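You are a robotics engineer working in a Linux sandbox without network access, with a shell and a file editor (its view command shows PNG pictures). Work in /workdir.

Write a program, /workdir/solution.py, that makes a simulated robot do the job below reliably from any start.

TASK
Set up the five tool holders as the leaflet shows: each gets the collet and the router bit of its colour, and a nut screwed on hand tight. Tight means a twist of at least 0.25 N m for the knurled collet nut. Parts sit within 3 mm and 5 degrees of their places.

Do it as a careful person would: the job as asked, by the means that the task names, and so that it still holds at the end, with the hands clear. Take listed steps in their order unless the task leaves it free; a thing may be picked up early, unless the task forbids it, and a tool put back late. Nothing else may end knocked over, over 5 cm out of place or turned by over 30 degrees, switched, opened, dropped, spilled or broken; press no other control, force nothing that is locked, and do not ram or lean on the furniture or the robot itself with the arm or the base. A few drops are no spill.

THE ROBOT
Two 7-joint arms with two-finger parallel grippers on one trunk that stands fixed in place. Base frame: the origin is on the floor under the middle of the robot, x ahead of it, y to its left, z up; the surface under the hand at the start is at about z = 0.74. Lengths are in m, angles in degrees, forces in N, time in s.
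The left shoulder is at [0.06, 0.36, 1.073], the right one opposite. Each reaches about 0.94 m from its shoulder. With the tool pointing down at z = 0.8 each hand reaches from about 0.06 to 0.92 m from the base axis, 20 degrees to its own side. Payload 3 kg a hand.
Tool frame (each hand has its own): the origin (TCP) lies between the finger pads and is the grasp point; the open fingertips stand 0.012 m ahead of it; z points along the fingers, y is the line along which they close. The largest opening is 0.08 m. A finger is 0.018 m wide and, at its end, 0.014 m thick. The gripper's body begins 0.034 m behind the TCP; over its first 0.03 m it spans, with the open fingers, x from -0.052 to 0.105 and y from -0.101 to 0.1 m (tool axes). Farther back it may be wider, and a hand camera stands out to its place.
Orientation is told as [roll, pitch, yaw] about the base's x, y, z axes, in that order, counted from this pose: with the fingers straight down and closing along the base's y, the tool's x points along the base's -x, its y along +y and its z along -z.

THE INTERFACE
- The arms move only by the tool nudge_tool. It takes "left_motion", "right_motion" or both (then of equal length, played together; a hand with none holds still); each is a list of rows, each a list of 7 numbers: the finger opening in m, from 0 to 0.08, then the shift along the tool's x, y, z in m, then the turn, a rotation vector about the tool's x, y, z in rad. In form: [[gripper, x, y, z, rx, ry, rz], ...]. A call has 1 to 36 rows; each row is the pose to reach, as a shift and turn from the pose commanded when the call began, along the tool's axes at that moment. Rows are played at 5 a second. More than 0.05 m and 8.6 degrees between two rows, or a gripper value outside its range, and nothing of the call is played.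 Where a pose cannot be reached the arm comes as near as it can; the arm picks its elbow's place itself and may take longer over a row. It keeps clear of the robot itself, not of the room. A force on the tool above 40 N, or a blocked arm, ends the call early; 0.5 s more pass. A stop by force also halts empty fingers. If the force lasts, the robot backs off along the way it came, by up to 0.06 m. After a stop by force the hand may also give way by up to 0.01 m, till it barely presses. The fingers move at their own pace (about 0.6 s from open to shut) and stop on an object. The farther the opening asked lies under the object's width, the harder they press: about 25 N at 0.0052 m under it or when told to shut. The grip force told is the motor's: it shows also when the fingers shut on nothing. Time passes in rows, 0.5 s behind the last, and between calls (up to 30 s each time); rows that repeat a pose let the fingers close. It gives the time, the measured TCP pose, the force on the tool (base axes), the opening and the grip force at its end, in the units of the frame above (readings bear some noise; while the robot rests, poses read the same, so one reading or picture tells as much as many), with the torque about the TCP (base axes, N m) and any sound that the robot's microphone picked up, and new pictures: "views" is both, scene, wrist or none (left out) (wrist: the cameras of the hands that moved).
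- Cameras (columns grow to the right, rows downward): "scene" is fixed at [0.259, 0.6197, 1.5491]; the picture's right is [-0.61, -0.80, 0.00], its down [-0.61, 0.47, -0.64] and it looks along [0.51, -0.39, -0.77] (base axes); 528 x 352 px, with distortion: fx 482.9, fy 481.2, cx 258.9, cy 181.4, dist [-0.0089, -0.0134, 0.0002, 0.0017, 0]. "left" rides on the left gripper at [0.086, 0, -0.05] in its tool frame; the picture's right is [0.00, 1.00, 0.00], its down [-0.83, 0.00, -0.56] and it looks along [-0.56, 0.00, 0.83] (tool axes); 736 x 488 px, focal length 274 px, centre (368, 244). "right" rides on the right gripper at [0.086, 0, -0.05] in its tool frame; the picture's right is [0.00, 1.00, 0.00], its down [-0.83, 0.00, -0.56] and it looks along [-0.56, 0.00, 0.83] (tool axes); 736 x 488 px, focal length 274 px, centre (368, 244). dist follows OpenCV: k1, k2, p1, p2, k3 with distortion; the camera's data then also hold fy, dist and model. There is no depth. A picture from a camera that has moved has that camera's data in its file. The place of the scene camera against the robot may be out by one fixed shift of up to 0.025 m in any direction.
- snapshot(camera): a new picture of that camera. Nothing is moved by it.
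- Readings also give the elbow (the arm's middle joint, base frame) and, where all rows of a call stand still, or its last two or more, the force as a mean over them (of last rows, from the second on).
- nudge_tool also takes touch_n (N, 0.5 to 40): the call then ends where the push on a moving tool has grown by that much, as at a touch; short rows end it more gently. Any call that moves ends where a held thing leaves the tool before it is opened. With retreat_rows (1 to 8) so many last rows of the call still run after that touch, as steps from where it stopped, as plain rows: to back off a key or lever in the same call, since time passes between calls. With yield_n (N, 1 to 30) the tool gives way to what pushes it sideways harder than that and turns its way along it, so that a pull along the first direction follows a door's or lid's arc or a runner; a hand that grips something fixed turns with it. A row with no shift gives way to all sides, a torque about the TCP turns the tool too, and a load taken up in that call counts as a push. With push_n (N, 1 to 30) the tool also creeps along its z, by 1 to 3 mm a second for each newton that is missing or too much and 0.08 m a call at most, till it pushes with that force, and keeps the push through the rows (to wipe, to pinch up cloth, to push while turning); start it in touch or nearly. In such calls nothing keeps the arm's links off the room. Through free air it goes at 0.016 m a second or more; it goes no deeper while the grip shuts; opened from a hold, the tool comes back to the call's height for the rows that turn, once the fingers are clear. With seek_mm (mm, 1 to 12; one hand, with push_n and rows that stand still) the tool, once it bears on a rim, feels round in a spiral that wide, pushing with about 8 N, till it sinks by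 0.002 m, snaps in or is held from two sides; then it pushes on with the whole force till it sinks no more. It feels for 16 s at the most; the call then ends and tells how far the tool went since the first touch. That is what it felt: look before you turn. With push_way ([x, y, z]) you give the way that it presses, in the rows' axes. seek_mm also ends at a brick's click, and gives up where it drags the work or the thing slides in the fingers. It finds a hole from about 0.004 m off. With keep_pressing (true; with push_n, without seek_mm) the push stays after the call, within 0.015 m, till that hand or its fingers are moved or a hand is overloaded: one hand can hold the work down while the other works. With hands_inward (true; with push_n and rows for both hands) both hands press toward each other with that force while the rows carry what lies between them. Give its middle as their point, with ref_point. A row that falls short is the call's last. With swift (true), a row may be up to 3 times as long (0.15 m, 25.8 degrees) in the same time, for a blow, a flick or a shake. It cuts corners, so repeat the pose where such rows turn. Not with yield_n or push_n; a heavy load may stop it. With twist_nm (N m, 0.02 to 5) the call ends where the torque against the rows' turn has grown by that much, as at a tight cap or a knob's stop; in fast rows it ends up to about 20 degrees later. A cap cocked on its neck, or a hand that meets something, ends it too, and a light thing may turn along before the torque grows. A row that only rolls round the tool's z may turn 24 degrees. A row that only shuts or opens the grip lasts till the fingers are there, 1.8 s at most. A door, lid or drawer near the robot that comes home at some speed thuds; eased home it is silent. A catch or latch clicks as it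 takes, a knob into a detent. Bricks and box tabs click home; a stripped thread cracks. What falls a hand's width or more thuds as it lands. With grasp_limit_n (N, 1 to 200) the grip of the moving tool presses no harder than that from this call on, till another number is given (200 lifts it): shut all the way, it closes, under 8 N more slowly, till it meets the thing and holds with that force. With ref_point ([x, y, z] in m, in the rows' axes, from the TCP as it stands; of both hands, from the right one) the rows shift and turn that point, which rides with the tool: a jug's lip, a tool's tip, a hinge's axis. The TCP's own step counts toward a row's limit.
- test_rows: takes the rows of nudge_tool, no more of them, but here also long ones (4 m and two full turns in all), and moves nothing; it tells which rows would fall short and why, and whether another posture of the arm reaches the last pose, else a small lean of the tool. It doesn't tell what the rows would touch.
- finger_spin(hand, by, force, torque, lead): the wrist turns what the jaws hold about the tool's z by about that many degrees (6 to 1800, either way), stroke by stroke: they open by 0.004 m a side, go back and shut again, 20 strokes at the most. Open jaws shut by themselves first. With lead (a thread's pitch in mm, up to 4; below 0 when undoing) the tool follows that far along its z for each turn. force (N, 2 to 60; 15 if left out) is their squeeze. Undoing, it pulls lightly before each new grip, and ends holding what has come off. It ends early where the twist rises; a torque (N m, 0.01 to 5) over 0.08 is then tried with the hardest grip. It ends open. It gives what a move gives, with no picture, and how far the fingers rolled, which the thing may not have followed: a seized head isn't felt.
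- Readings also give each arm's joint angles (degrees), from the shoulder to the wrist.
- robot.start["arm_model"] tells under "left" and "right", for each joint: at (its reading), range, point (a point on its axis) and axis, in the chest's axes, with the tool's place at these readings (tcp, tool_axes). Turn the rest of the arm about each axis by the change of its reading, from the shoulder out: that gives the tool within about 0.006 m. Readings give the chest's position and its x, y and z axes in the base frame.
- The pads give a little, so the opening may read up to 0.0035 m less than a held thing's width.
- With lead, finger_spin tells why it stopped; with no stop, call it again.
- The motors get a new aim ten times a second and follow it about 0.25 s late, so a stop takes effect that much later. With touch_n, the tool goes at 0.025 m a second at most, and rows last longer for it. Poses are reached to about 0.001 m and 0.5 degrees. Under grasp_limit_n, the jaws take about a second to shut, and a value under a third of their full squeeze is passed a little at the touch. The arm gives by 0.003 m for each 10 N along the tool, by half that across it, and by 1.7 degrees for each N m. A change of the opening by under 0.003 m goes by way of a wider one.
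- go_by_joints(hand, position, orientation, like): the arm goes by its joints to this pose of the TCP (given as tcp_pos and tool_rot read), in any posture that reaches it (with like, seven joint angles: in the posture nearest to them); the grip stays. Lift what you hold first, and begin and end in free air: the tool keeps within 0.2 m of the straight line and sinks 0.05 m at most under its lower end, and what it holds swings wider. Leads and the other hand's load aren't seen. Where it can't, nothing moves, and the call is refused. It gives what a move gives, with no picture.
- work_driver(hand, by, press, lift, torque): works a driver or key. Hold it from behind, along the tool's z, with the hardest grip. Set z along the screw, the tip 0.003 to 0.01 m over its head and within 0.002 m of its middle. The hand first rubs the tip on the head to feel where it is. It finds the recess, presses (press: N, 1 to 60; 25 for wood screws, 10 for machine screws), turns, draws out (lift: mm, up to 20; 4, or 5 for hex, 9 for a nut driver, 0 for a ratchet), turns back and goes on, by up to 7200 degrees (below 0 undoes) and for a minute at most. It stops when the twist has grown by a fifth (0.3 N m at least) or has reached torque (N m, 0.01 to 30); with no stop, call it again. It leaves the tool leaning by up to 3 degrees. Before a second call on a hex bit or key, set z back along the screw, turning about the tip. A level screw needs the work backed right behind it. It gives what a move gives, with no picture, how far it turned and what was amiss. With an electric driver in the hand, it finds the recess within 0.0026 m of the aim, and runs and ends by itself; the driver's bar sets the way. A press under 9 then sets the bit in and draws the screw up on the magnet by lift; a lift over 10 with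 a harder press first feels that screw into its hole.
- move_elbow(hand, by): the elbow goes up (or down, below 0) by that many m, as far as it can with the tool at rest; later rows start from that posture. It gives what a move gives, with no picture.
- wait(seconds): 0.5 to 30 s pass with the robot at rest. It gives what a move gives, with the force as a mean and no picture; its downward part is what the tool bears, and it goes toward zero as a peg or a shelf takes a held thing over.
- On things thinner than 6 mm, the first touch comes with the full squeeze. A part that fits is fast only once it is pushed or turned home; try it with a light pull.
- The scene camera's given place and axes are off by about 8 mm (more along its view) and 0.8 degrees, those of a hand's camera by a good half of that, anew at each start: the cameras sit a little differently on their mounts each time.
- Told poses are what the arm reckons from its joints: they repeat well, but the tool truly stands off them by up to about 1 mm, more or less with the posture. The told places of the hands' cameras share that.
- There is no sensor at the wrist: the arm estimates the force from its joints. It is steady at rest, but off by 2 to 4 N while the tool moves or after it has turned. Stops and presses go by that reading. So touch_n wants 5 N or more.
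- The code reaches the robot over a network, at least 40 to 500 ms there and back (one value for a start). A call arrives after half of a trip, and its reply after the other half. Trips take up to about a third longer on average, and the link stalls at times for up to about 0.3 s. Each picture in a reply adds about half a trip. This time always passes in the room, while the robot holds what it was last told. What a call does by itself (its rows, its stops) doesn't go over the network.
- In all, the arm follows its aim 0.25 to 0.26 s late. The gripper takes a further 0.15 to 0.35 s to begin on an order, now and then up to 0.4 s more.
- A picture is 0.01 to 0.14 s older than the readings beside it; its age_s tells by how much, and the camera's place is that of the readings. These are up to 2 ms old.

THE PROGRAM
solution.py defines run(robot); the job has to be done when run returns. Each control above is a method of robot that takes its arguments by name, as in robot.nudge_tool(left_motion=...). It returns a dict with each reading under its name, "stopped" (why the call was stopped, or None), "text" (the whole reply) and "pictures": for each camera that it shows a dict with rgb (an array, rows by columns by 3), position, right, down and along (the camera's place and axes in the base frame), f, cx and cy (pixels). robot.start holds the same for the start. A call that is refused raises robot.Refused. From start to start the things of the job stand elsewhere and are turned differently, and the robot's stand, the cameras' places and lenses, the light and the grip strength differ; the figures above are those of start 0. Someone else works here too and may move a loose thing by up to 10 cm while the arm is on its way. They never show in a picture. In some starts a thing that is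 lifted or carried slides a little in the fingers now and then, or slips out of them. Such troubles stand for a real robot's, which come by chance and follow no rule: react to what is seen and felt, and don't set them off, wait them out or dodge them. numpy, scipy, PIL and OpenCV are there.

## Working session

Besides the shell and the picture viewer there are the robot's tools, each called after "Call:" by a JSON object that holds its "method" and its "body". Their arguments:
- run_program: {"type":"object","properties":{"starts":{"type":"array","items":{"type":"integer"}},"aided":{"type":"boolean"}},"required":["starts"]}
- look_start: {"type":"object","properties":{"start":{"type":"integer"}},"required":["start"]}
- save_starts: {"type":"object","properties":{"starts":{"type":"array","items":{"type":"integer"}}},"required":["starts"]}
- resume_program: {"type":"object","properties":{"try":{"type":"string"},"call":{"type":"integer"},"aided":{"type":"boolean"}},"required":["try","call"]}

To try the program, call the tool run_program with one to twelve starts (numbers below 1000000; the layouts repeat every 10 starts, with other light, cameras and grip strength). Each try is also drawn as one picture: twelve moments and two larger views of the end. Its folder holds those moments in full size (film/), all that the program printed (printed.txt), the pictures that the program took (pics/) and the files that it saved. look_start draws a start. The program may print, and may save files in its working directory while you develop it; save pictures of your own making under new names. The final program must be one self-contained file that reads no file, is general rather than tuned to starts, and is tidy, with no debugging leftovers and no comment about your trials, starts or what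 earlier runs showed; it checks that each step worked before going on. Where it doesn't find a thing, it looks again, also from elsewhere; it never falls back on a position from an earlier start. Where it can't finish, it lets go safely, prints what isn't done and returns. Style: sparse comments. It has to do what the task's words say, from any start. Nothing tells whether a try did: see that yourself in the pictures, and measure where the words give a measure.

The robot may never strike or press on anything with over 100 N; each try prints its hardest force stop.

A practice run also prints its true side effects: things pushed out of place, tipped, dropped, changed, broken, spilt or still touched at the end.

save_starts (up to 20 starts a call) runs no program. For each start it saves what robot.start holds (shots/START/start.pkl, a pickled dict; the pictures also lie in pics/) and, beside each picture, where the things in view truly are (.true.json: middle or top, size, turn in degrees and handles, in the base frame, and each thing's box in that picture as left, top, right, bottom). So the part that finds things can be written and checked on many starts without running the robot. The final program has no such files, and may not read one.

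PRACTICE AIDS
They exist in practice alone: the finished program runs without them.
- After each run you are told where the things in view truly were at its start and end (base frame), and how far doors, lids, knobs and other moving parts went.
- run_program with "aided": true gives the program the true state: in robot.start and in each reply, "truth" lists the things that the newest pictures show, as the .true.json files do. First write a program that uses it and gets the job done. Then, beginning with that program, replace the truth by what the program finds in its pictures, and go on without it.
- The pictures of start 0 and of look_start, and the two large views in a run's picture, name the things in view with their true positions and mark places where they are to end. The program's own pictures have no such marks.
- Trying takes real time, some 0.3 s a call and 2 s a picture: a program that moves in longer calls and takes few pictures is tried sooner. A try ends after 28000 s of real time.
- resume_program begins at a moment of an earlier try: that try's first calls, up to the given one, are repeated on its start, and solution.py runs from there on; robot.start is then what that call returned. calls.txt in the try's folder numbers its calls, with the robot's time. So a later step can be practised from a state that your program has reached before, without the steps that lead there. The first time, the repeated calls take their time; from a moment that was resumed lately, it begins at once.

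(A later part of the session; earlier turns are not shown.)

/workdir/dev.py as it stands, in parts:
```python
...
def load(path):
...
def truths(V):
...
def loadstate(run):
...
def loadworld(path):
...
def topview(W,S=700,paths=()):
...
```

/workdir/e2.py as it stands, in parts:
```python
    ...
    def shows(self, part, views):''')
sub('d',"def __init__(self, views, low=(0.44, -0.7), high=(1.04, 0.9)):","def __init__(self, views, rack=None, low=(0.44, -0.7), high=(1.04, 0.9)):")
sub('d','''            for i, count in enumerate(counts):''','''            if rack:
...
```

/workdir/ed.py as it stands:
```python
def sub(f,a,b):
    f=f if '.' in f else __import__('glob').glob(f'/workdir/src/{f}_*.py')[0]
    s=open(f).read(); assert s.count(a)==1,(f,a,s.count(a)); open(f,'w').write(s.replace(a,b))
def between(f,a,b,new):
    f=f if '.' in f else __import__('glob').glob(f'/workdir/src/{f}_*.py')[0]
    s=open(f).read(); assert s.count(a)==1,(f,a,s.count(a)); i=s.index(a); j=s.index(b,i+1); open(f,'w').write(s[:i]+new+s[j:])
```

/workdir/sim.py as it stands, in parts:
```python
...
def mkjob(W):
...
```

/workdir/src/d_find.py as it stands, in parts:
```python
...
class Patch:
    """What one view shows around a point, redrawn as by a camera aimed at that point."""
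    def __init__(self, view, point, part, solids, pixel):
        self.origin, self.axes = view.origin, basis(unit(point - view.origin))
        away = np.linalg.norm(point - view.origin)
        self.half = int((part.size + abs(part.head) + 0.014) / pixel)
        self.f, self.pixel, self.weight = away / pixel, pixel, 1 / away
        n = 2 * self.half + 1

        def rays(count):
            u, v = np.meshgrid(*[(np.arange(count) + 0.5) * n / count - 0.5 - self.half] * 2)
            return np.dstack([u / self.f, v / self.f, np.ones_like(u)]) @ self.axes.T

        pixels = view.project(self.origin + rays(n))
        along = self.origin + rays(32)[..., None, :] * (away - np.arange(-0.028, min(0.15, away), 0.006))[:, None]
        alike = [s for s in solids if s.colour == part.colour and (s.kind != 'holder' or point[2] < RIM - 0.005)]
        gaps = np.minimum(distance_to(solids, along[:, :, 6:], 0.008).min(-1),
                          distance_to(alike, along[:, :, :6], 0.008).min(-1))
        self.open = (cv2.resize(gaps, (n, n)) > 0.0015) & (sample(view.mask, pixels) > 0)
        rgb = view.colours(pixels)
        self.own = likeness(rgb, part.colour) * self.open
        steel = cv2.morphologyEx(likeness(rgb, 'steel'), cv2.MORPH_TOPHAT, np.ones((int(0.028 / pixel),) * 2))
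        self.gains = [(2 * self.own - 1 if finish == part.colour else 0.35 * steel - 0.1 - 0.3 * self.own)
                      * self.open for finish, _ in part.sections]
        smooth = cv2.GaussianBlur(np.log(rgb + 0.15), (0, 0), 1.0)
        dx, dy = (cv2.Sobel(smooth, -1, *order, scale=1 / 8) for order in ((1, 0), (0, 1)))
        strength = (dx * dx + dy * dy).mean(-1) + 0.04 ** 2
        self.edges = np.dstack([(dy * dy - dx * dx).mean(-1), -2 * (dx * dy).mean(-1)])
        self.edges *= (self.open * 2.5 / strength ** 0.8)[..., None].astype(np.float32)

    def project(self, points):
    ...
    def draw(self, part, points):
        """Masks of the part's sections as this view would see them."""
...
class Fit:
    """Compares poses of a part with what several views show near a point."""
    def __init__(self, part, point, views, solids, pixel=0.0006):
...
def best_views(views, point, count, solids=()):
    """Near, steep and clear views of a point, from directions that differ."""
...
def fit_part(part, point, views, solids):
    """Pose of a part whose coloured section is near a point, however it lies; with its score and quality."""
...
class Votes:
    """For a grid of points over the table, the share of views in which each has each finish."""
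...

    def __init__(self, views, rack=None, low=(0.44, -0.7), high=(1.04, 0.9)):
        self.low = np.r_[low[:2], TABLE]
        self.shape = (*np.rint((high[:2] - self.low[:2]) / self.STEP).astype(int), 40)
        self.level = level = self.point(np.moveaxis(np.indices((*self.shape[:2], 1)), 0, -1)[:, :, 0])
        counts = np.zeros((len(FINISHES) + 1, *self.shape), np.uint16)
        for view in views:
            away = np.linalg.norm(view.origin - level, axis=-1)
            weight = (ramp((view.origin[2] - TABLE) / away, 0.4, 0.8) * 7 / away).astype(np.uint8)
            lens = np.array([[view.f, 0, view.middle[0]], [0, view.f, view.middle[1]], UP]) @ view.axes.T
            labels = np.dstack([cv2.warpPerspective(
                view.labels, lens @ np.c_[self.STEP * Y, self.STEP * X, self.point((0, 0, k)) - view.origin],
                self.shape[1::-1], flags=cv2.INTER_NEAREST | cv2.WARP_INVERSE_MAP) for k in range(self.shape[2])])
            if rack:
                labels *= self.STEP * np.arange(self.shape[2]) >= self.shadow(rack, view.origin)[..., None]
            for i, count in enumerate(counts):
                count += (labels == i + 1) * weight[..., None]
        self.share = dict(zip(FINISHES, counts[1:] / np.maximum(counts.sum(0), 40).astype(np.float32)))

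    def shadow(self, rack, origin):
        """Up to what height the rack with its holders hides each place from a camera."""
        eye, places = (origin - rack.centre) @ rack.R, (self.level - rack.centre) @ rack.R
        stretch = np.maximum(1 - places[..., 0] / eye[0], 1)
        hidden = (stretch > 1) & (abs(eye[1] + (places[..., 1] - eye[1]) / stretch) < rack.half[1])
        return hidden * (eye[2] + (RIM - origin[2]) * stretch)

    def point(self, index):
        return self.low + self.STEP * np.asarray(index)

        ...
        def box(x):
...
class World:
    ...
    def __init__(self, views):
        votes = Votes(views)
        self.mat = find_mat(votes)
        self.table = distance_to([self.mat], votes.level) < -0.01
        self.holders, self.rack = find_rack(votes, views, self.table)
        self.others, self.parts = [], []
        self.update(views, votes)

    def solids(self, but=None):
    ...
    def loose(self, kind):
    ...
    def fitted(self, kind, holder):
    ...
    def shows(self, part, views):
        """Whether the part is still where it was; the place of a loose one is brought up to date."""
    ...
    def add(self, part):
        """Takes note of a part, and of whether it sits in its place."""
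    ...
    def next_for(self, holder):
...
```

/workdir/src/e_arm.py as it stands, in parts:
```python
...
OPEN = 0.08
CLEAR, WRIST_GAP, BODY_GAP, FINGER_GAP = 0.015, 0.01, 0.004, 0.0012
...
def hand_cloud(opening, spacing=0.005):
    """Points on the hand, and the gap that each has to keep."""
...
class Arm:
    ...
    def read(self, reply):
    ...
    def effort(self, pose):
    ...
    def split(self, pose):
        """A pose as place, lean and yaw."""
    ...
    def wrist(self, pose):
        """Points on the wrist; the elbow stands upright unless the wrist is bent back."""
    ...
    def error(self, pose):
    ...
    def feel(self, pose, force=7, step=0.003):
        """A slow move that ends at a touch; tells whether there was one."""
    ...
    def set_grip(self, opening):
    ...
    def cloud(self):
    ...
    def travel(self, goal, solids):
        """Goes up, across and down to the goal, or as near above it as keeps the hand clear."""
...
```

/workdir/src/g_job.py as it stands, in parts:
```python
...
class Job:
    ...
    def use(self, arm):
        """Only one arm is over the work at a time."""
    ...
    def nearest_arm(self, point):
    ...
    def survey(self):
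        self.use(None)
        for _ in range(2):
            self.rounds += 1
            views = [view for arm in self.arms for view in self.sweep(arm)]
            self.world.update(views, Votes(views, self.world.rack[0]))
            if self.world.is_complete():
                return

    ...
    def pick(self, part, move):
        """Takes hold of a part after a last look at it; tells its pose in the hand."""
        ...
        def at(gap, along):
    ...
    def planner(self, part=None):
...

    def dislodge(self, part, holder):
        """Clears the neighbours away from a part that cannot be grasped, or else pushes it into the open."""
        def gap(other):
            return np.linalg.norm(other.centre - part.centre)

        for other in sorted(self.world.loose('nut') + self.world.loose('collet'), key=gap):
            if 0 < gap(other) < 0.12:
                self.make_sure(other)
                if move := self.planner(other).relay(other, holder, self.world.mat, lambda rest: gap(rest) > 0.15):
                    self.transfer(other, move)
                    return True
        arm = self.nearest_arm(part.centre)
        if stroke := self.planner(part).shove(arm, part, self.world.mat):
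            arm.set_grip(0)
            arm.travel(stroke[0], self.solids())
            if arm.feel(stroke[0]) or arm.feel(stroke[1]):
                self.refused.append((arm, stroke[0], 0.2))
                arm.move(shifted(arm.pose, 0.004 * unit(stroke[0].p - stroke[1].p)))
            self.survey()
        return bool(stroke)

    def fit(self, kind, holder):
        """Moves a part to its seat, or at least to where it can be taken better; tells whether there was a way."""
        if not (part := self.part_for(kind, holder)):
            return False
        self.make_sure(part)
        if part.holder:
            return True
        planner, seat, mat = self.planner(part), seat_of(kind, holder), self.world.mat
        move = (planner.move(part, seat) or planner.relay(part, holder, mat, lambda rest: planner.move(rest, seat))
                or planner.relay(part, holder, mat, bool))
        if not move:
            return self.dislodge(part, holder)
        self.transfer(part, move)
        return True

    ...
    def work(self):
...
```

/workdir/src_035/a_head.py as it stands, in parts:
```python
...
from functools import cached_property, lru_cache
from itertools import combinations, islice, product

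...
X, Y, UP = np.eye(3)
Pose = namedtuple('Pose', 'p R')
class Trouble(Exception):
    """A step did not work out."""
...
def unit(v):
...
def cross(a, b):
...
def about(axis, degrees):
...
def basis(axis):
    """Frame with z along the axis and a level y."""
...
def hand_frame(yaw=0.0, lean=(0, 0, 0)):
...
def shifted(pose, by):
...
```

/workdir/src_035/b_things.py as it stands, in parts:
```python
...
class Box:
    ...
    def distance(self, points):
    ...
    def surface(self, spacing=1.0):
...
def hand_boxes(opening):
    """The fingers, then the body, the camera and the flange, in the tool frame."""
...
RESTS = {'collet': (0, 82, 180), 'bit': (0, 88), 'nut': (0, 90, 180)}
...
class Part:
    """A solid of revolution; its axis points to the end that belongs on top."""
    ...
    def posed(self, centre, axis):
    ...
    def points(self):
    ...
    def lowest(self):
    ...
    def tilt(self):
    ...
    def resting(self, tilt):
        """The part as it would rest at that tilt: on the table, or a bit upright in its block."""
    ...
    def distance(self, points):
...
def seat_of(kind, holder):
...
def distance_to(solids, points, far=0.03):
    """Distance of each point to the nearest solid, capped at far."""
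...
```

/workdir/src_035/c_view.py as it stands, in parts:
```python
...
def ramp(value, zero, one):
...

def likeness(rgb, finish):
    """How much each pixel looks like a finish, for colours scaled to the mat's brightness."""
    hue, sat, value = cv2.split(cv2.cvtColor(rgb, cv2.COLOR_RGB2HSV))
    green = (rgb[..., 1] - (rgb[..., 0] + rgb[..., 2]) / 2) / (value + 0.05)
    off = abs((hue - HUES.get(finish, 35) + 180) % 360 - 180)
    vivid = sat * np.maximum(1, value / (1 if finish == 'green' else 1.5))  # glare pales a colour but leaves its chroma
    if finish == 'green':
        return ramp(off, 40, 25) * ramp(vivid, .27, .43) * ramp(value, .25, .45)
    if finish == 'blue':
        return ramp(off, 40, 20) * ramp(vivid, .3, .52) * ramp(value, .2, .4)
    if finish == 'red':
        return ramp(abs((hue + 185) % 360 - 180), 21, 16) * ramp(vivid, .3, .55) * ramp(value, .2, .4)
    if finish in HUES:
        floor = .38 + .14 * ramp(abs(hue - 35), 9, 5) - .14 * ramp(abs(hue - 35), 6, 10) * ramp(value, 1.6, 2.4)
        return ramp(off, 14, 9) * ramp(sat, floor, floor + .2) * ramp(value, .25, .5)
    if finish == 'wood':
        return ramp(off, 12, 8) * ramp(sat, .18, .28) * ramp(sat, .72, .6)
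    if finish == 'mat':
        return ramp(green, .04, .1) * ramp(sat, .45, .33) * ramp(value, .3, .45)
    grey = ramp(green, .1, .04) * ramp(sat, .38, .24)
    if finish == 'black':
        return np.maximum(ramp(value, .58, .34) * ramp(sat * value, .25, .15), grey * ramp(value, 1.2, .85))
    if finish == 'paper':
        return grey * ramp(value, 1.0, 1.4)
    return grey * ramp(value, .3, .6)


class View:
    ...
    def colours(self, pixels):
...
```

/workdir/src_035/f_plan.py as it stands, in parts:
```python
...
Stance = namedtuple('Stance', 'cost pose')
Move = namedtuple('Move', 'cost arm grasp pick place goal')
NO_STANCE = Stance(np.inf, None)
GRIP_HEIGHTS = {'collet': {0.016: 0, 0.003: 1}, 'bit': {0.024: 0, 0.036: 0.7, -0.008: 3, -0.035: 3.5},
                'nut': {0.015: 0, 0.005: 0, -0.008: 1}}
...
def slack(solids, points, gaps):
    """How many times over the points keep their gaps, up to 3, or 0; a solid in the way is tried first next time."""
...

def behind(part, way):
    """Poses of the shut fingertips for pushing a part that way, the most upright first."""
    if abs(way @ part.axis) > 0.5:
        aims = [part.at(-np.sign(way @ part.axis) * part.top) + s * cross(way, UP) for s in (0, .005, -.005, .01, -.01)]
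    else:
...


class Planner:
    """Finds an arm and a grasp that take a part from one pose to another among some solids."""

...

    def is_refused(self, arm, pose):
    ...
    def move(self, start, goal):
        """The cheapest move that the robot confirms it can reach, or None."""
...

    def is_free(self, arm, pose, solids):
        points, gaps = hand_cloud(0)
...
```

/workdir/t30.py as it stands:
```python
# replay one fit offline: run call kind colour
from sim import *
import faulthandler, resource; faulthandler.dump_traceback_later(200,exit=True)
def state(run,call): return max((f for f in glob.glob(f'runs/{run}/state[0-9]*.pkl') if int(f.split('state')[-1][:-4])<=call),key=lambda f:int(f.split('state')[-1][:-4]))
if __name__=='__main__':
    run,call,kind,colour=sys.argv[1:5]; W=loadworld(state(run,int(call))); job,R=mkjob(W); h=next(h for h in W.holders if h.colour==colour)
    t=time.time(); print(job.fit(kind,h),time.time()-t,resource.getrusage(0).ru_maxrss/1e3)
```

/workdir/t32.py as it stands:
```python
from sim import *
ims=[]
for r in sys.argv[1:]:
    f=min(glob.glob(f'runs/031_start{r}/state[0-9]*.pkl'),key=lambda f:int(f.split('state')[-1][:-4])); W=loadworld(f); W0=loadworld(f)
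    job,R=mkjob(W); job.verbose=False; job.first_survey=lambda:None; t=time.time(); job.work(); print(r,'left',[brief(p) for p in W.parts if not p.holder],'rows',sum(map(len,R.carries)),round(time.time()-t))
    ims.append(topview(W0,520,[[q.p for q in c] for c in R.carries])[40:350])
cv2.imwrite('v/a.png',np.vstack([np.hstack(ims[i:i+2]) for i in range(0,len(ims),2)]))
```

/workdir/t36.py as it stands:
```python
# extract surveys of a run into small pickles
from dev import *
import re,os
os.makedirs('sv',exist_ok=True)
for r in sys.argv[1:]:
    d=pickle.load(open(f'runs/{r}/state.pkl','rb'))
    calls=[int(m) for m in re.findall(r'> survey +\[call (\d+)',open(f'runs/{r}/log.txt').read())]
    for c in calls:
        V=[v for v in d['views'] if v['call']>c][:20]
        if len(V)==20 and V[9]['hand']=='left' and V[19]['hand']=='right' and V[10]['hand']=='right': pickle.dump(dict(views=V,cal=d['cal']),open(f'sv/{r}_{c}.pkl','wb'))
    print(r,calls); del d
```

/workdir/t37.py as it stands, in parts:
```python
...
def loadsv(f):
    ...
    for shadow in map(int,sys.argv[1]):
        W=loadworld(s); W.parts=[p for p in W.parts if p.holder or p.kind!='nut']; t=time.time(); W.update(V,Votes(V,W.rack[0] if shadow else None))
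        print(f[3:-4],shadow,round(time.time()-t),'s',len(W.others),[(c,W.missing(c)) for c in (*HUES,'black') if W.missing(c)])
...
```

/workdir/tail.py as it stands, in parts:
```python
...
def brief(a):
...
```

View /workdir/v/a.png

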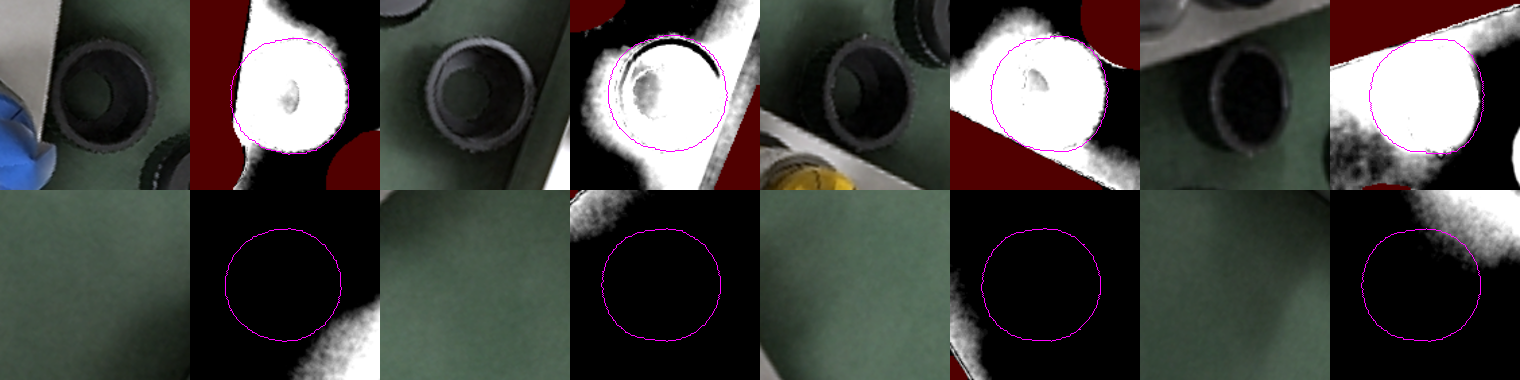

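```bash
cd /workdir && cat > e3.py <<'EOF'
from ed import *
sub('d',"def __init__(self, views, rack=None, low=(0.44, -0.7), high=(1.04, 0.9)):","def __init__(self, views, low=(0.44, -0.7), high=(1.04, 0.9)):")
sub('d','''            if rack:
                labels *= self.STEP * np.arange(self.shape[2]) >= self.shadow(rack, view.origin)[..., None]
''','')
between('d','    def shadow(self','    def point(self, index):','')
sub('g',"Votes(views, self.world.rack[0])","Votes(views)")
EOF
python e3.py; OPENBLAS_NUM_THREADS=1 python t36.py 034_start30 034_start32 034_start34 034_start39; cat > t39.py <<'EOF'
from t37 import *
ims=[]
for r in (30,32,33,34,35,37,38,39):
    f=sorted(glob.glob(f'sv/034_start{r}_*'),key=lambda f:int(f.split('_')[-1][:-4]))[1 if r!=38 else -4]
    V,s=loadsv(f); W=loadworld(s); H=np.zeros((300,360,3))
    for t in truths(V):
        if 'nut' in t['name'] and t['centre'][2]<.76:
            n=Part('nut','black',t['centre']); sol=[s for s in W.solids() if np.linalg.norm(s.centre-n.centre)>.02]
            for v in best_views(V,n.centre,4,W.rack):
                P=Patch(v,n.centre,n,sol,.0006); k=2*P.half+1
                u,w=np.meshgrid(*[np.arange(k)-P.half]*2); rgb=v.colours(v.project(P.origin+np.dstack([u/P.f,w/P.f,np.ones_like(u)])@P.axes.T))
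                m=P.draw(n,n.points())[0]; val=rgb.max(-1); g=rgb[...,1]-(rgb[...,0]+rgb[...,2])/2
                for c,mask in ((2,cv2.erode(m,np.ones((7,7)))),(1,1-cv2.dilate(m,np.ones((7,7))))):
                    mask=(mask>0)&P.open
                    H[...,c]+=np.histogram2d(g[mask]/(val[mask]+.05),val[mask],(300,360),((-.15,.45),(0,1.2)))[0]
    H=np.uint8(np.clip(np.log1p(cv2.GaussianBlur(H,(0,0),1.5))*80,0,255))[::-1].copy()
    for g in (0,.1,.2,.3): H[299-int((g+.15)*500),:,0]=255
    for x in (.2,.4,.6,.8,1): H[:,int(x*300),0]=255
    ims.append(H)
cv2.imwrite('v/a.png',np.vstack([np.hstack(ims[:4]),np.hstack(ims[4:])]))
EOF
OPENBLAS_NUM_THREADS=1 python t39.py
```

```text
034_start30 [203, 280, 388, 498, 608, 723, 857]
034_start32 [124, 233, 502, 582, 755, 989, 1162, 1277]
034_start34 [86, 179, 284, 428, 530, 629, 712, 845, 919, 1004]
034_start39 [105, 177, 337, 570, 665, 817, 920]
```

View /workdir/v/a.png

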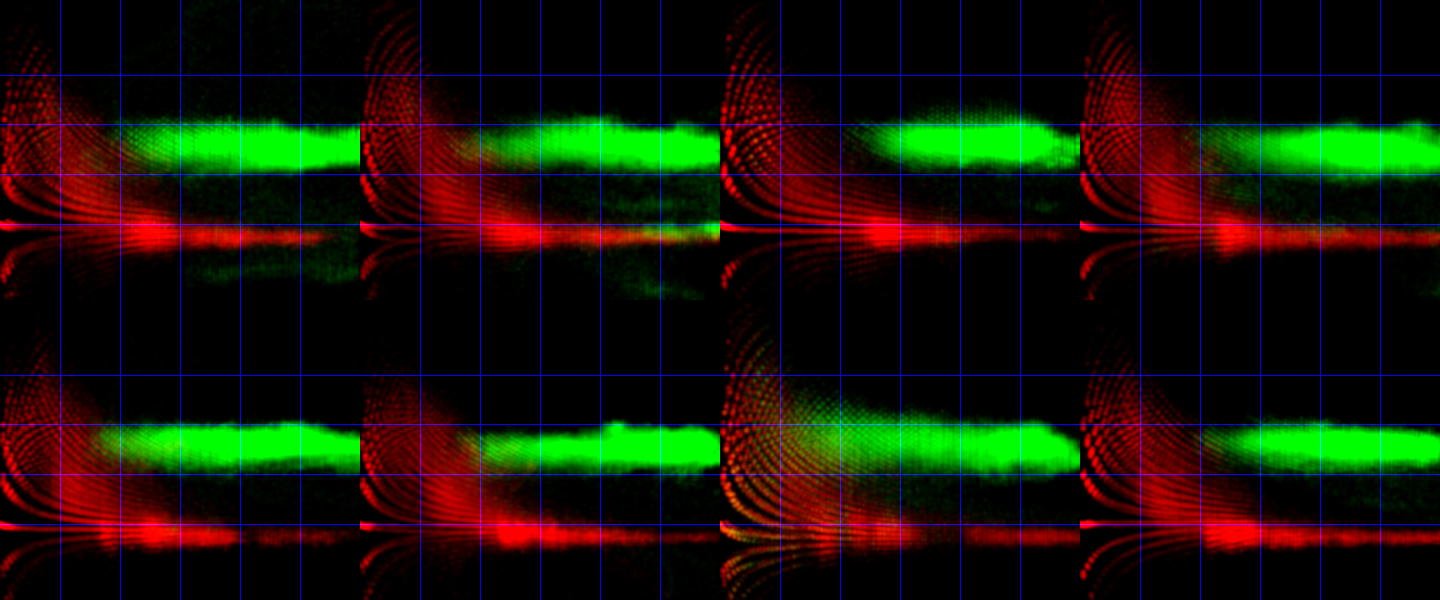

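```bash
cd /workdir && cat > e4.py <<'EOF'
from ed import *
sub('c',"def likeness(rgb, finish):","def likeness(rgb, finish, shade=1.0):")
sub('c',"np.maximum(ramp(value, .58, .34) *","np.maximum(ramp(value / shade, .58, .34) *")
sub('d',"""        self.own = likeness(rgb, part.colour) * self.open
""","""        shade = min(1.0, float(np.median(np.r_[rgb[likeness(rgb, 'mat') > 0, 1], np.ones(n)])))
        self.own = likeness(rgb, part.colour, shade) * self.open
""")
EOF
python e4.py; cat > t40.py <<'EOF'
from t37 import *
import dev
L=dev.likeness
k=int(sys.argv[1]); out=[]
for f in sorted(glob.glob('sv/034_*'))[k::8]+[f'sv/034_start38_{c}.pkl' for c in ((1586,1720),(1838,1939))[k>0]]:
    V,s=loadsv(f); W=loadworld(s); T=[t for t in truths(V) if 'nut' in t['name'] and t['centre'][2]<.8]
    for t in T:
        if t['tilt']==0 and distance_to(W.rack+W.others,np.array(t['centre']),.1)>.07 and hash(f+str(t['centre']))%3: continue
        p=np.array(t['centre'])+[.003,-.003,.002]; sol=[s for s in W.solids() if s.kind!='nut' or s.holder]; r=[]
        for mode in (0,1):
            dev.likeness=L if mode else lambda a,b,c=1:L(a,b)
            b,sc,q=fit_part(Part('nut','black',p),p,best_views(V,p,4,sol),sol); r+=[np.linalg.norm(b.centre-t['centre'])*1e3,abs(b.tilt()-t['tilt']),sc,q]
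        out.append(r)
        if min(r[3],r[7])<.6 or max(r[0],r[4])>2 or max(r[1],r[5])>3: print(f[12:-4],t['centre'],t['tilt'],np.round(r,2),flush=True)
print(len(out)); print(np.percentile(out,[0,10,50,90,100],axis=0).round(2))
EOF
export OPENBLAS_NUM_THREADS=1; python t40.py 0 > o0.txt 2>&1 & python t40.py 4 > o1.txt 2>&1; wait; cat o0.txt o1.txt
```

```text
/workdir/src/d_find.py:96: RuntimeWarning: invalid value encountered in scalar divide
  return sums[0, 0] / sums[0, 1] - sums[1, 0] / sums[1, 1]
33_1153 [-0.203, 3.089, 0.013] 180 [740.38   6.34   0.      nan 740.38   6.34   0.      nan]
33_777 [0.787, 0.604, 0.753] 0 [ 2.18  0.   12.03  0.91  2.16  0.   11.89  0.9 ]
38_1586 [0.787, 0.035, 0.753] 180 [ 0.79  0.   11.61  0.39  0.78  0.   10.27  0.6 ]
38_1720 [0.787, 0.035, 0.753] 180 [ 0.81  0.   10.24  0.36  0.62  0.    9.7   0.58]
30
[[  0.24   0.     0.      nan   0.24   0.     0.      nan]
 [  0.52   0.     9.72    nan   0.57   0.     9.56    nan]
 [  0.86   0.    11.28    nan   0.84   0.    10.64    nan]
 [  1.59   0.    12.2     nan   1.5    0.    11.9     nan]
 [740.38   6.34  12.67    nan 740.38   6.34  12.1     nan]]
32_582 [0.796, 0.142, 0.753] 0 [ 1.24  0.   11.06  0.58  1.24  0.   10.68  0.61]
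38_1838 [0.787, 0.035, 0.753] 180 [ 1.18  0.   12.15  0.34  1.06  0.   11.34  0.6 ]
38_84 [0.652, -0.199, 0.753] 0 [ 0.67  0.   11.78  0.59  0.66  0.   10.97  0.66]
38_1838 [0.787, 0.035, 0.753] 180 [ 1.18  0.   12.15  0.34  1.06  0.   11.34  0.6 ]
38_1939 [0.787, 0.035, 0.753] 180 [ 0.94  0.   10.81  0.37  0.82  0.   10.25  0.6 ]
23
[[ 0.34  0.    9.14  0.34  0.34  0.    8.81  0.6 ]
 [ 0.56  0.   10.03  0.41  0.57  0.    9.79  0.6 ]
 [ 0.94  0.   11.44  0.76  0.82  0.   10.88  0.81]
 [ 1.46  0.   12.2   0.87  1.48  0.   11.49  0.87]
 [ 1.63  0.   12.3   0.88  1.61  0.   12.21  0.9 ]]
```

```bash
cd /workdir && cat > t41.py <<'EOF'
from t37 import *
import dev,re
L=dev.likeness; out=[]
_q=Fit.quality
def q(s,p): Q.append(_q(s,p)); return Q[-1]
Fit.quality=q
for r in sys.argv[1:]:
    V,_=loadstate(r)
    for m in re.finditer(r'shows (\w+) <black nut \[(.*?)\] t0 .* view (\d+)',open(f'runs/{r}/log.txt').read()):
        v=V[int(m[3])]; c=np.array(m[2].split(),float); Q=[]; res=[]
        for mode in (0,1):
            dev.likeness=L if mode else lambda a,b,c=1:L(a,b)
            W=loadworld(state(r,v.call)); W.parts=[p for p in W.parts if p.kind!='nut' or np.linalg.norm(p.centre-c)>.02]; n=Part('nut','black',c); W.add(n)
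            res.append(W.shows(n,[v]))
        if m[1]=='True': out.append([c[2]>.8,*Q])
        if m[1]!='True' or not all(res): print(r,m[0][:50],res,np.round(Q,2))
    del V
out=np.array(out)
for k in (0,1): print(k,(out[:,0]==k).sum(),np.percentile(out[out[:,0]==k,1:],[0,10,50],axis=0).T.round(2))
EOF
export OPENBLAS_NUM_THREADS=1; python t41.py 031_start3{0,1,2,3,4} > o0.txt 2>&1 & python t41.py 031_start3{5,6,7,8,9} > o1.txt 2>&1; wait; cat o0.txt o1.txt; sed -i 's/Votes(V,W.rack\[0\] if shadow else None)/Votes(V)/' t37.py; python t37.py 0 sv/034_start38_{1586,1720,1838}.pkl
```

```text
031_start31 shows False <black nut [0.605 0.18  0.753] t0 h0>  [False, False] []
0 34 [[0.68 0.83 0.92]
 [0.68 0.86 0.9 ]]
1 25 [[0.63 0.73 0.76]
 [0.63 0.72 0.74]]
031_start35 shows False <black nut [0.8241 0.0826 0.753 ] t0 h [False, False] [-0.01 -0.01]
0 39 [[0.53 0.76 0.89]
 [0.62 0.78 0.88]]
1 24 [[0.55 0.7  0.75]
 [0.52 0.68 0.74]]
034_start38_1586 0 28 s 4 []
  off black nut [0.788 0.037 0.758] 157 true [0.787, 0.035, 0.753] 180 [0.8 1.9 5.3]
034_start38_1720 0 22 s 4 []
  off black nut [0.785 0.038 0.753] 180 true [0.787, 0.035, 0.753] 180 [-1.6  3.1  0. ]
034_start38_1838 0 22 s 4 []
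```

```bash
cd /workdir && cat mc_run2.py; ls mc*; cat t29.py; cat mc_gen.py 2>/dev/null || grep -l mc_bits *.py
```

```text
from sim import *
cases=pickle.load(open('mc_bits.pkl','rb')); k0=int(sys.argv[1]); sel=[int(a) for a in sys.argv[2:]] or range(k0,len(cases),4)
for k in sel:
    f,c,centre,axis=cases[k]; W=loadworld(f); part=next(p for p in W.loose('bit') if p.colour==c); part.centre,part.axis=centre,axis
    W.parts=[p for p in W.parts if p.kind!="nut" or np.linalg.norm(p.centre-part.centre)>.13]; job,R=mkjob(W); P=job.planner(part); t=time.time(); out=[brief(part)]
    for _ in range(4):
        g=next((g for g,a in product(grasps_for('bit',c),P.arms) if P.stance(a,g,part,False).pose),None)
        if g: out+=['grasp',(g.pose.p*1e3)[::2],g.skew]; break
        s=P.shove(job.nearest_arm(part.centre),part,W.mat)
        if not s: out+=['NONE']; break
        out+=['SHOVE',(s[1].p-s[0].p)[:2].round(3),round(angle(s[1].R[:,2],-UP))]; part.centre=part.centre+s[1].p-s[0].p
    print(k,*out,round(time.time()-t),flush=True)
mc_bits.pkl
mc_make.py
mc_run.py
mc_run2.py
from sim import *
cases=pickle.load(open('mc_bits.pkl','rb')); ims=[]
for k in map(int,sys.argv[1:]):
    f,c,centre,axis=cases[k]; W=loadworld(f); part=next(p for p in W.loose('bit') if p.colour==c); part.centre,part.axis=centre,axis
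    im=topview(W,800); u,v=int((.85-centre[1])*800),int((1.15-.76)*800); ims.append(im[v-200:v+200,max(0,u-200):max(0,u-200)+400]); print(k,f)
cv2.imwrite('v/a.png',np.hstack(ims))
mc_make.py
mc_run.py
mc_run2.py
t29.py
```

```bash
cd /workdir && cat > e5.py <<'EOF'
from ed import *
between('f','def behind(part, way):','class Planner:','''def upright_frames(step):
    for lean, yaw in product((0, 15, -15, 30, -30, 45, -45), range(0, 360, step)):
        yield hand_frame(yaw, np.radians(lean) * about(UP, yaw) @ Y)


def astride(part):
    """Poses and openings of the hand that have a part between the fingers, however it lies."""
    for R in upright_frames(15):
        across = (part.points() - part.centre) @ R[:, 1]
        middle, opening = part.centre + (across.min() + across.max()) / 2 * R[:, 1], round(np.ptp(across) + 0.008, 3)
        for aside in (0, 0.008, -0.008) if opening < OPEN else ():
            pose = Pose(np.r_[(middle + aside * R[:, 0])[:2], part.lowest() + 0.002 - (TIPS @ R[2]).min()], R)
            if slack([part], pose.p + hand_cloud(opening)[0] @ R.T, FINGER_GAP):
                yield pose, opening


def behind(part, way):
    """The same for the shut fingertips, ready to push a part that way."""
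    if abs(way @ part.axis) > 0.5:
        aims = [part.at(-np.sign(way @ part.axis) * part.top) + s * cross(way, UP) for s in (0, .005, -.005, .01, -.01)]
    else:
        aims = [part.at(h) for h in sorted(np.arange(0.005 + part.bottom, part.top, 0.005), key=abs)]
    for R, aim in product(upright_frames(30), aims):
        line = np.r_[aim[:2], part.lowest() + 0.002 - (TIPS @ R[2]).min()] - np.arange(0.07, 0, -0.002)[:, None] * way
        clear = distance_to([part], line[:, None] + TIPS @ R.T).min(1) > 0.002
        yield Pose(line[clear.argmin() - 1], R), 0


''')
sub('f',"NO_STANCE = Stance(np.inf, None)\n","Stroke = namedtuple('Stroke', 'gain arm opening start end')\nNO_STANCE = Stance(np.inf, None)\nTIPS = np.vstack([box.surface(0.005) for box in hand_boxes(0)[:6]])\n")
s=open('src/f_plan.py').read()
s=s[:s.index('    def is_free(')]+'''    def is_free(self, arm, pose, opening, solids):
        points, gaps = hand_cloud(opening)
        return (arm.effort(pose) < np.inf and slack(solids, pose.p + points @ pose.R.T, gaps)
                and slack(solids, arm.wrist(pose), WRIST_GAP) and not self.is_refused(arm, pose))

    def shove(self, part, mat):
        """The stroke by which the fingertips best slide a part into the open, or None."""
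        solids = [s for s in self.solids if np.linalg.norm(s.centre - part.centre) < s.size + 0.4]
        walls, lengths = [s for s in solids if s.kind == 'box'], np.arange(0, 0.25, 0.005)
        solids.append(Box(mat.centre - UP, mat.half + (0.05, 0.05, 0), mat.R))
        best, most, pinches = None, 0.002, list(astride(part))
        for heading, arm in product((0, 180, 90, 270, 35, 145, 215, 325, 70, 110, 250, 290), self.arms):
            way = about(UP, heading) @ basis(part.axis)[:, 1]
            steps = lengths[:, None] * way
            places = part.centre + steps
            room = np.minimum(distance_to(walls, places, 0.075), -mat.distance(places))
            room -= np.min([np.linalg.norm(places - a.shoulder, axis=1) for a in self.arms], 0).clip(0.84)
            gains = room - room[0] - 0.1 * lengths
            gains[np.cumsum(distance_to(solids, part.cloud() + steps[:, None]).min(1) < -0.002) > 0] = 0
            holds = (hold for hold in chain(pinches, behind(part, way)) if self.is_free(arm, *hold, solids))
            for start, opening in islice(holds, 3 * (gains.max() > most)):
                for step, gain in zip(steps, gains[:gains.argmax() + 1]):
                    if not self.is_free(arm, shifted(start, step), opening, solids):
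                        break
                    if gain > most:
                        best, most = Stroke(gain, arm, opening, start, shifted(start, step)), gain
        return best
'''
open('src/f_plan.py','w').write(s)
sub('a','import combinations,','import chain, combinations,')
between('g','''        arm = self.nearest_arm(part.centre)
        if stroke''','    def fit(self','''        if stroke := self.planner(part).shove(part, self.world.mat):
            self.slide(stroke)
            self.survey()
        return bool(stroke)

''')
sub('g','    def dislodge(self','''    def slide(self, stroke):
        arm = self.use(stroke.arm)
        arm.set_grip(stroke.opening)
        self.refused.append((arm, stroke.start, 0.2))
        arm.travel(stroke.start, self.solids())
        if arm.feel(stroke.start, 10) and arm.error(stroke.start) > 0.004:
            raise Trouble('the hand met something on its way down')
        rise = max(0, arm.pose.p[2] - stroke.start.p[2]) * UP
        arm.set_grip(0)
        if arm.feel(shifted(stroke.end, rise + 0.001 * UP), 12):
            arm.move(shifted(arm.pose, 0.004 * unit(stroke.start.p - stroke.end.p)))
        arm.set_grip(stroke.opening)

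    def dislodge(self''')
sub('g','or else pushes it into the open','or else slides it into the open')
EOF
python e5.py; cat mc_make.py; (OPENBLAS_NUM_THREADS=1 timeout 570 python t32.py 30 31 32 33 34 38)
```

```text
# sample lying poses of bits along real carry routes
from sim import *
import copy as C
rng=np.random.default_rng(0); cases=[]
for s in range(30,40):
    fs=sorted(glob.glob(f'runs/031_start{s}/state[0-9]*.pkl'),key=lambda f:int(f.split('state')[-1][:-4]))
    for f in fs:
        W=loadworld(f)
        if W.loose('collet') or not W.loose('bit') or any(p.tilt()>5 for p in W.parts): continue
        h=next(h for h in W.holders if W.next_for(h)=='bit')
        job,R=mkjob(W); job.verbose=False; job.fit('bit',h); route=np.array([q.p for q in R.carries[0]])
        W=loadworld(f); part=next(p for p in W.loose('bit') if p.colour==h.colour); n=0
        for _ in range(200):
            k=rng.integers(len(route)-3); d=route[k+3]-route[k]
            if np.hypot(*d[:2])<.01: continue
            a=np.degrees(np.arctan2(d[1],d[0]))+rng.normal()*25; ax=about(UP,a)@X
            r=part.posed(route[k]+.04*ax+rng.normal()*.025*cross(ax,UP),ax).resting(88); P=r.points()
            if distance_to(W.solids(part),(P+P[::-1,None])/2).min()>0 and W.mat.distance(P).max()<0:
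                cases.append((f,h.colour,r.centre,r.axis)); n+=1
                if n==3: break
pickle.dump(cases,open('mc_bits.pkl','wb')); print(len(cases))
30 left [] rows 939 68
31 left [] rows 897 54
32 left [] rows 848 21
33 left [] rows 930 33
34 left [] rows 843 11
38 left [] rows 936 41
```

View /workdir/v/a.png

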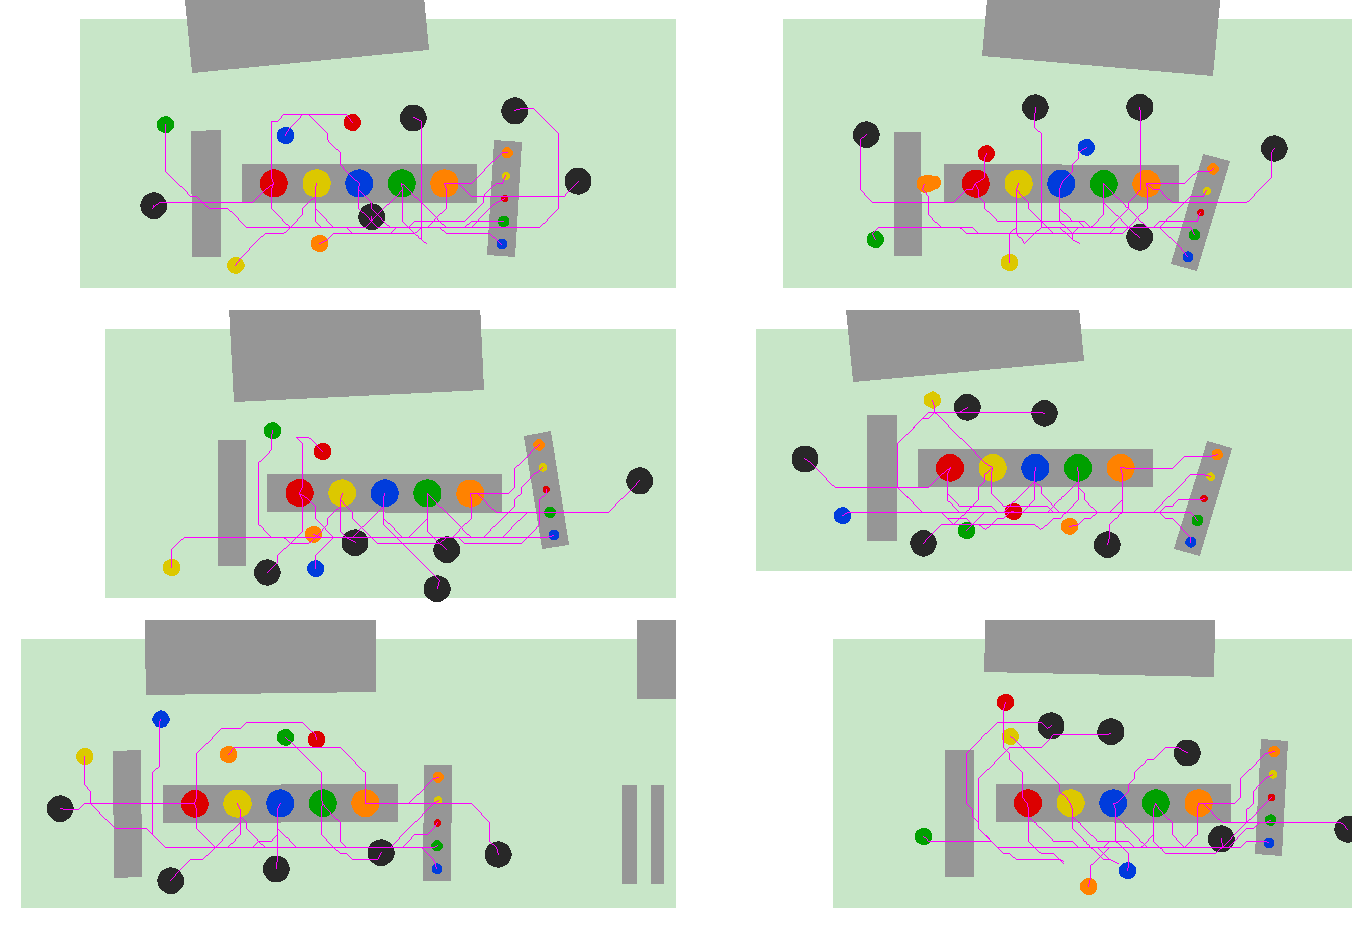

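```bash
cd /workdir && cat > mc_make3.py <<'EOF'
from sim import *
import copy as C
k0=int(sys.argv[1]); rng=np.random.default_rng(k0); cases=[]
for s in range(30+k0,40,2):
    f=min(glob.glob(f'runs/031_start{s}/state[0-9]*.pkl'),key=lambda f:int(f.split('state')[-1][:-4])); W=loadworld(f)
    job,R=mkjob(W); job.verbose=False; job.first_survey=lambda:None; T=job.transfer
    def transfer(p,m):
        W0=C.deepcopy(W); i=W.parts.index(p); n=len(R.carries); z0=m.pick.p[2]; T(p,m); route=np.array([q.p for q in R.carries[n]])
        for _ in range(rng.poisson(len(route)/40)):
            k=rng.integers(3,len(route)); h=route[k,2]-z0; part=W0.parts[i]; sd=.018 if h<.085 else .06
            tilt=rng.choice(RESTS[p.kind],p={'bit':(.1,.9),'collet':(.2,.75,.05),'nut':(.9,0,.1) if h<.085 else (.4,.1,.5)}[p.kind])
            for _ in range(200):
                ax=about(UP,rng.uniform(0,360))@X; r=part.posed(route[k]+rng.normal(size=3)*sd,ax).resting(tilt); P=r.points()
                if distance_to(W0.solids(part),(P+P[::-1,None])/2).min()>0 and W0.mat.distance(P).max()<0:
                    W1=C.deepcopy(W0); W1.parts[i].centre,W1.parts[i].axis=r.centre,r.axis; cases.append((s,W1,i)); break
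    job.transfer=transfer; job.work()
pickle.dump(cases,open(f'mc3_{k0}.pkl','wb')); print(len(cases))
EOF
cat > mc_run3.py <<'EOF'
from sim import *
cases=sum((pickle.load(open(f'mc3_{k}.pkl','rb')) for k in (0,1)),[])
def one(k,verbose=False):
    s,W,i=cases[k]; part=W.parts[i]; job,R=mkjob(W); job.verbose=verbose; out=[]; t=time.time(); b=brief(part); cur=[part]
    T=job.transfer
    def transfer(p,m):
        out.append('seat' if m.goal.holder else f'r{m.goal.tilt():.0f}' if p is cur[0] else 'other'); T(p,m)
        if p is cur[0]: cur[0]=m.goal
    def slide(st):
        d=st.end.p-st.start.p; out.append(f'slide{np.linalg.norm(d)*1e3:.0f}/{st.opening}'); cur[0].centre=cur[0].centre+d; job.refused.append((st.arm,st.start,.2))
    job.transfer,job.slide=transfer,slide; job.part_for=lambda k,h:cur[0]
    if part.kind=='nut':
        for p in W.loose('bit'):
            W.parts.remove(p); W.parts.append(seat_of('bit',next(h for h in W.holders if h.colour==p.colour)))
    h=next(h for h in W.holders if W.next_for(h)==part.kind and part.colour in('black',h.colour))
    for _ in range(8):
        if W.fitted(part.kind,h) or not job.fit(part.kind,h): break
    print(k,s,'ok' if W.fitted(part.kind,h) else 'FAIL',b,*out,round(time.time()-t),flush=True)
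if __name__=='__main__':
    if sys.argv[1]=='v':
        for k in sys.argv[2:]: one(int(k),True)
    elif sys.argv[1]=='s':
        for k in sys.argv[2:]: one(int(k))
    else:
        for k in range(int(sys.argv[1]),len(cases),2): one(k)
EOF
export OPENBLAS_NUM_THREADS=1; python mc_make3.py 0 & python mc_make3.py 1; wait; python mc_run3.py 0 > o0.txt 2>&1 & python mc_run3.py 1 > o1.txt 2>&1; wait; cat o0.txt o1.txt | grep -c ok;  cat o0.txt o1.txt | grep -v " ok "
```

```text
77
84
Still running in the background as job /tmp/bash_jobs.1000/73ca3d0c1e35 (pid 16353).
```

```bash
cd /workdir && cat o0.txt o1.txt | grep -c " ok ";  cat o0.txt o1.txt | grep -v " ok "; cat o0.txt o1.txt | grep " ok " | awk '$NF>25 || /slide/'
```

```text
77
16 30 FAIL <yellow bit [ 0.652 -0.049  0.747] t88 h-49> other slide5/0 65
52 36 FAIL <blue collet [ 0.805 -0.036  0.754] t82 h-134> other 34
56 36 FAIL <black nut [ 0.865 -0.023  0.753] t0 h0> 27
64 36 FAIL <black nut [0.814 0.021 0.753] t180 h100> 41
68 38 FAIL <black nut [0.898 0.139 0.753] t0 h0> 29
78 31 FAIL <orange collet [ 0.641 -0.079  0.754] t82 h42> other 30
19 30 FAIL <black nut [0.84  0.052 0.753] t0 h0> 17
69 38 FAIL <black nut [0.897 0.038 0.753] t0 h0> 32
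71 38 FAIL <green bit [ 0.792 -0.027  0.749] t88 h117> other 69
8 30 ok <green bit [ 0.605 -0.07   0.749] t88 h-161> other slide30/0 seat 75
10 30 ok <green bit [ 0.63  -0.174  0.749] t88 h-13> r88 seat 36
12 30 ok <blue bit [0.593 0.086 0.749] t88 h50> r88 seat 31
22 30 ok <black nut [0.623 0.088 0.753] t180 h-64> r90 seat 45
30 32 ok <orange bit [ 0.649 -0.159  0.75 ] t88 h-156> slide15/0 r88 seat 58
32 32 ok <blue bit [ 0.658 -0.123  0.749] t88 h-24> r88 seat 35
34 32 ok <black nut [0.619 0.074 0.753] t180 h-95> r90 seat 37
44 34 ok <blue bit [0.638 0.259 0.749] t88 h55> r88 seat 26
46 34 ok <red bit [0.635 0.305 0.746] t88 h-97> other r88 seat 28
60 36 ok <yellow bit [ 0.629 -0.187  0.747] t88 h-38> r88 seat 35
62 36 ok <red bit [ 0.642 -0.15   0.746] t88 h100> r88 seat 32
70 38 ok <orange bit [ 0.808 -0.249  0.75 ] t88 h177> other slide20/0 r88 seat 78
76 38 ok <black nut [ 0.651 -0.133  0.765] t90 h72> r90 seat 27
86 31 ok <orange bit [ 0.841 -0.174  0.75 ] t88 h-50> r88 seat 36
7 30 ok <orange bit [0.644 0.033 0.75 ] t88 h-96> other r88 seat 48
25 30 ok <black nut [0.803 0.388 0.753] t180 h40> r100 r90 seat 27
27 32 ok <orange collet [ 0.658 -0.03   0.754] t82 h-23> other slide50/0.047 seat 26
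33 32 ok <red bit [0.63  0.114 0.746] t88 h8> r88 seat 27
41 34 ok <orange bit [0.808 0.116 0.75 ] t88 h137> r88 seat 30
43 34 ok <green bit [0.646 0.256 0.749] t88 h117> r88 seat 38
47 34 ok <black nut [0.621 0.326 0.753] t180 h142> r90 r90 seat 49
53 36 ok <blue collet [0.604 0.086 0.754] t82 h88> other other seat 30
55 36 ok <yellow collet [ 0.647 -0.077  0.754] t82 h111> other slide40/0.054 seat 29
57 36 ok <blue bit [ 0.556 -0.11   0.749] t88 h86> r88 seat 37
59 36 ok <yellow bit [ 0.742 -0.268  0.747] t88 h-169> other slide15/0 seat 75
67 38 ok <green collet [ 0.622 -0.159  0.754] t82 h-78> other r82 seat 29
73 38 ok <blue bit [0.838 0.077 0.749] t88 h-21> r88 seat 46
75 38 ok <yellow bit [ 0.623 -0.179  0.747] t88 h36> r88 seat 47
77 31 ok <orange collet [ 0.671 -0.014  0.754] t82 h101> other slide5/0.052 slide65/0.052 seat 37
79 31 ok <green collet [0.638 0.042 0.754] t82 h22> r82 seat 33
83 31 ok <black nut [0.587 0.    0.753] t180 h-58> r90 seat 42
```

```bash
cd /workdir && cat > t42.py <<'EOF'
from mc_run3 import *
ims=[]
for k in map(int,sys.argv[1:]):
    s,W,i=cases[k]; c=W.parts[i].centre
    im=topview(W,700); u,v=int((.85-c[1])*700),int((1.15-.76)*700); cv2.circle(im,(u,int((1.15-c[0])*700)),40,(255,0,255)); ims.append(im[v-180:v+180,max(0,u-170):max(0,u-170)+340])
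ims+=[ims[0]*0]*(-len(ims)%4)
cv2.imwrite('v/a.png',np.vstack([np.hstack(ims[i:i+4]) for i in range(0,len(ims),4)]))
EOF
OPENBLAS_NUM_THREADS=1 python t42.py 16 52 56 64 68 78 19 71
```

```text
(no output)
```

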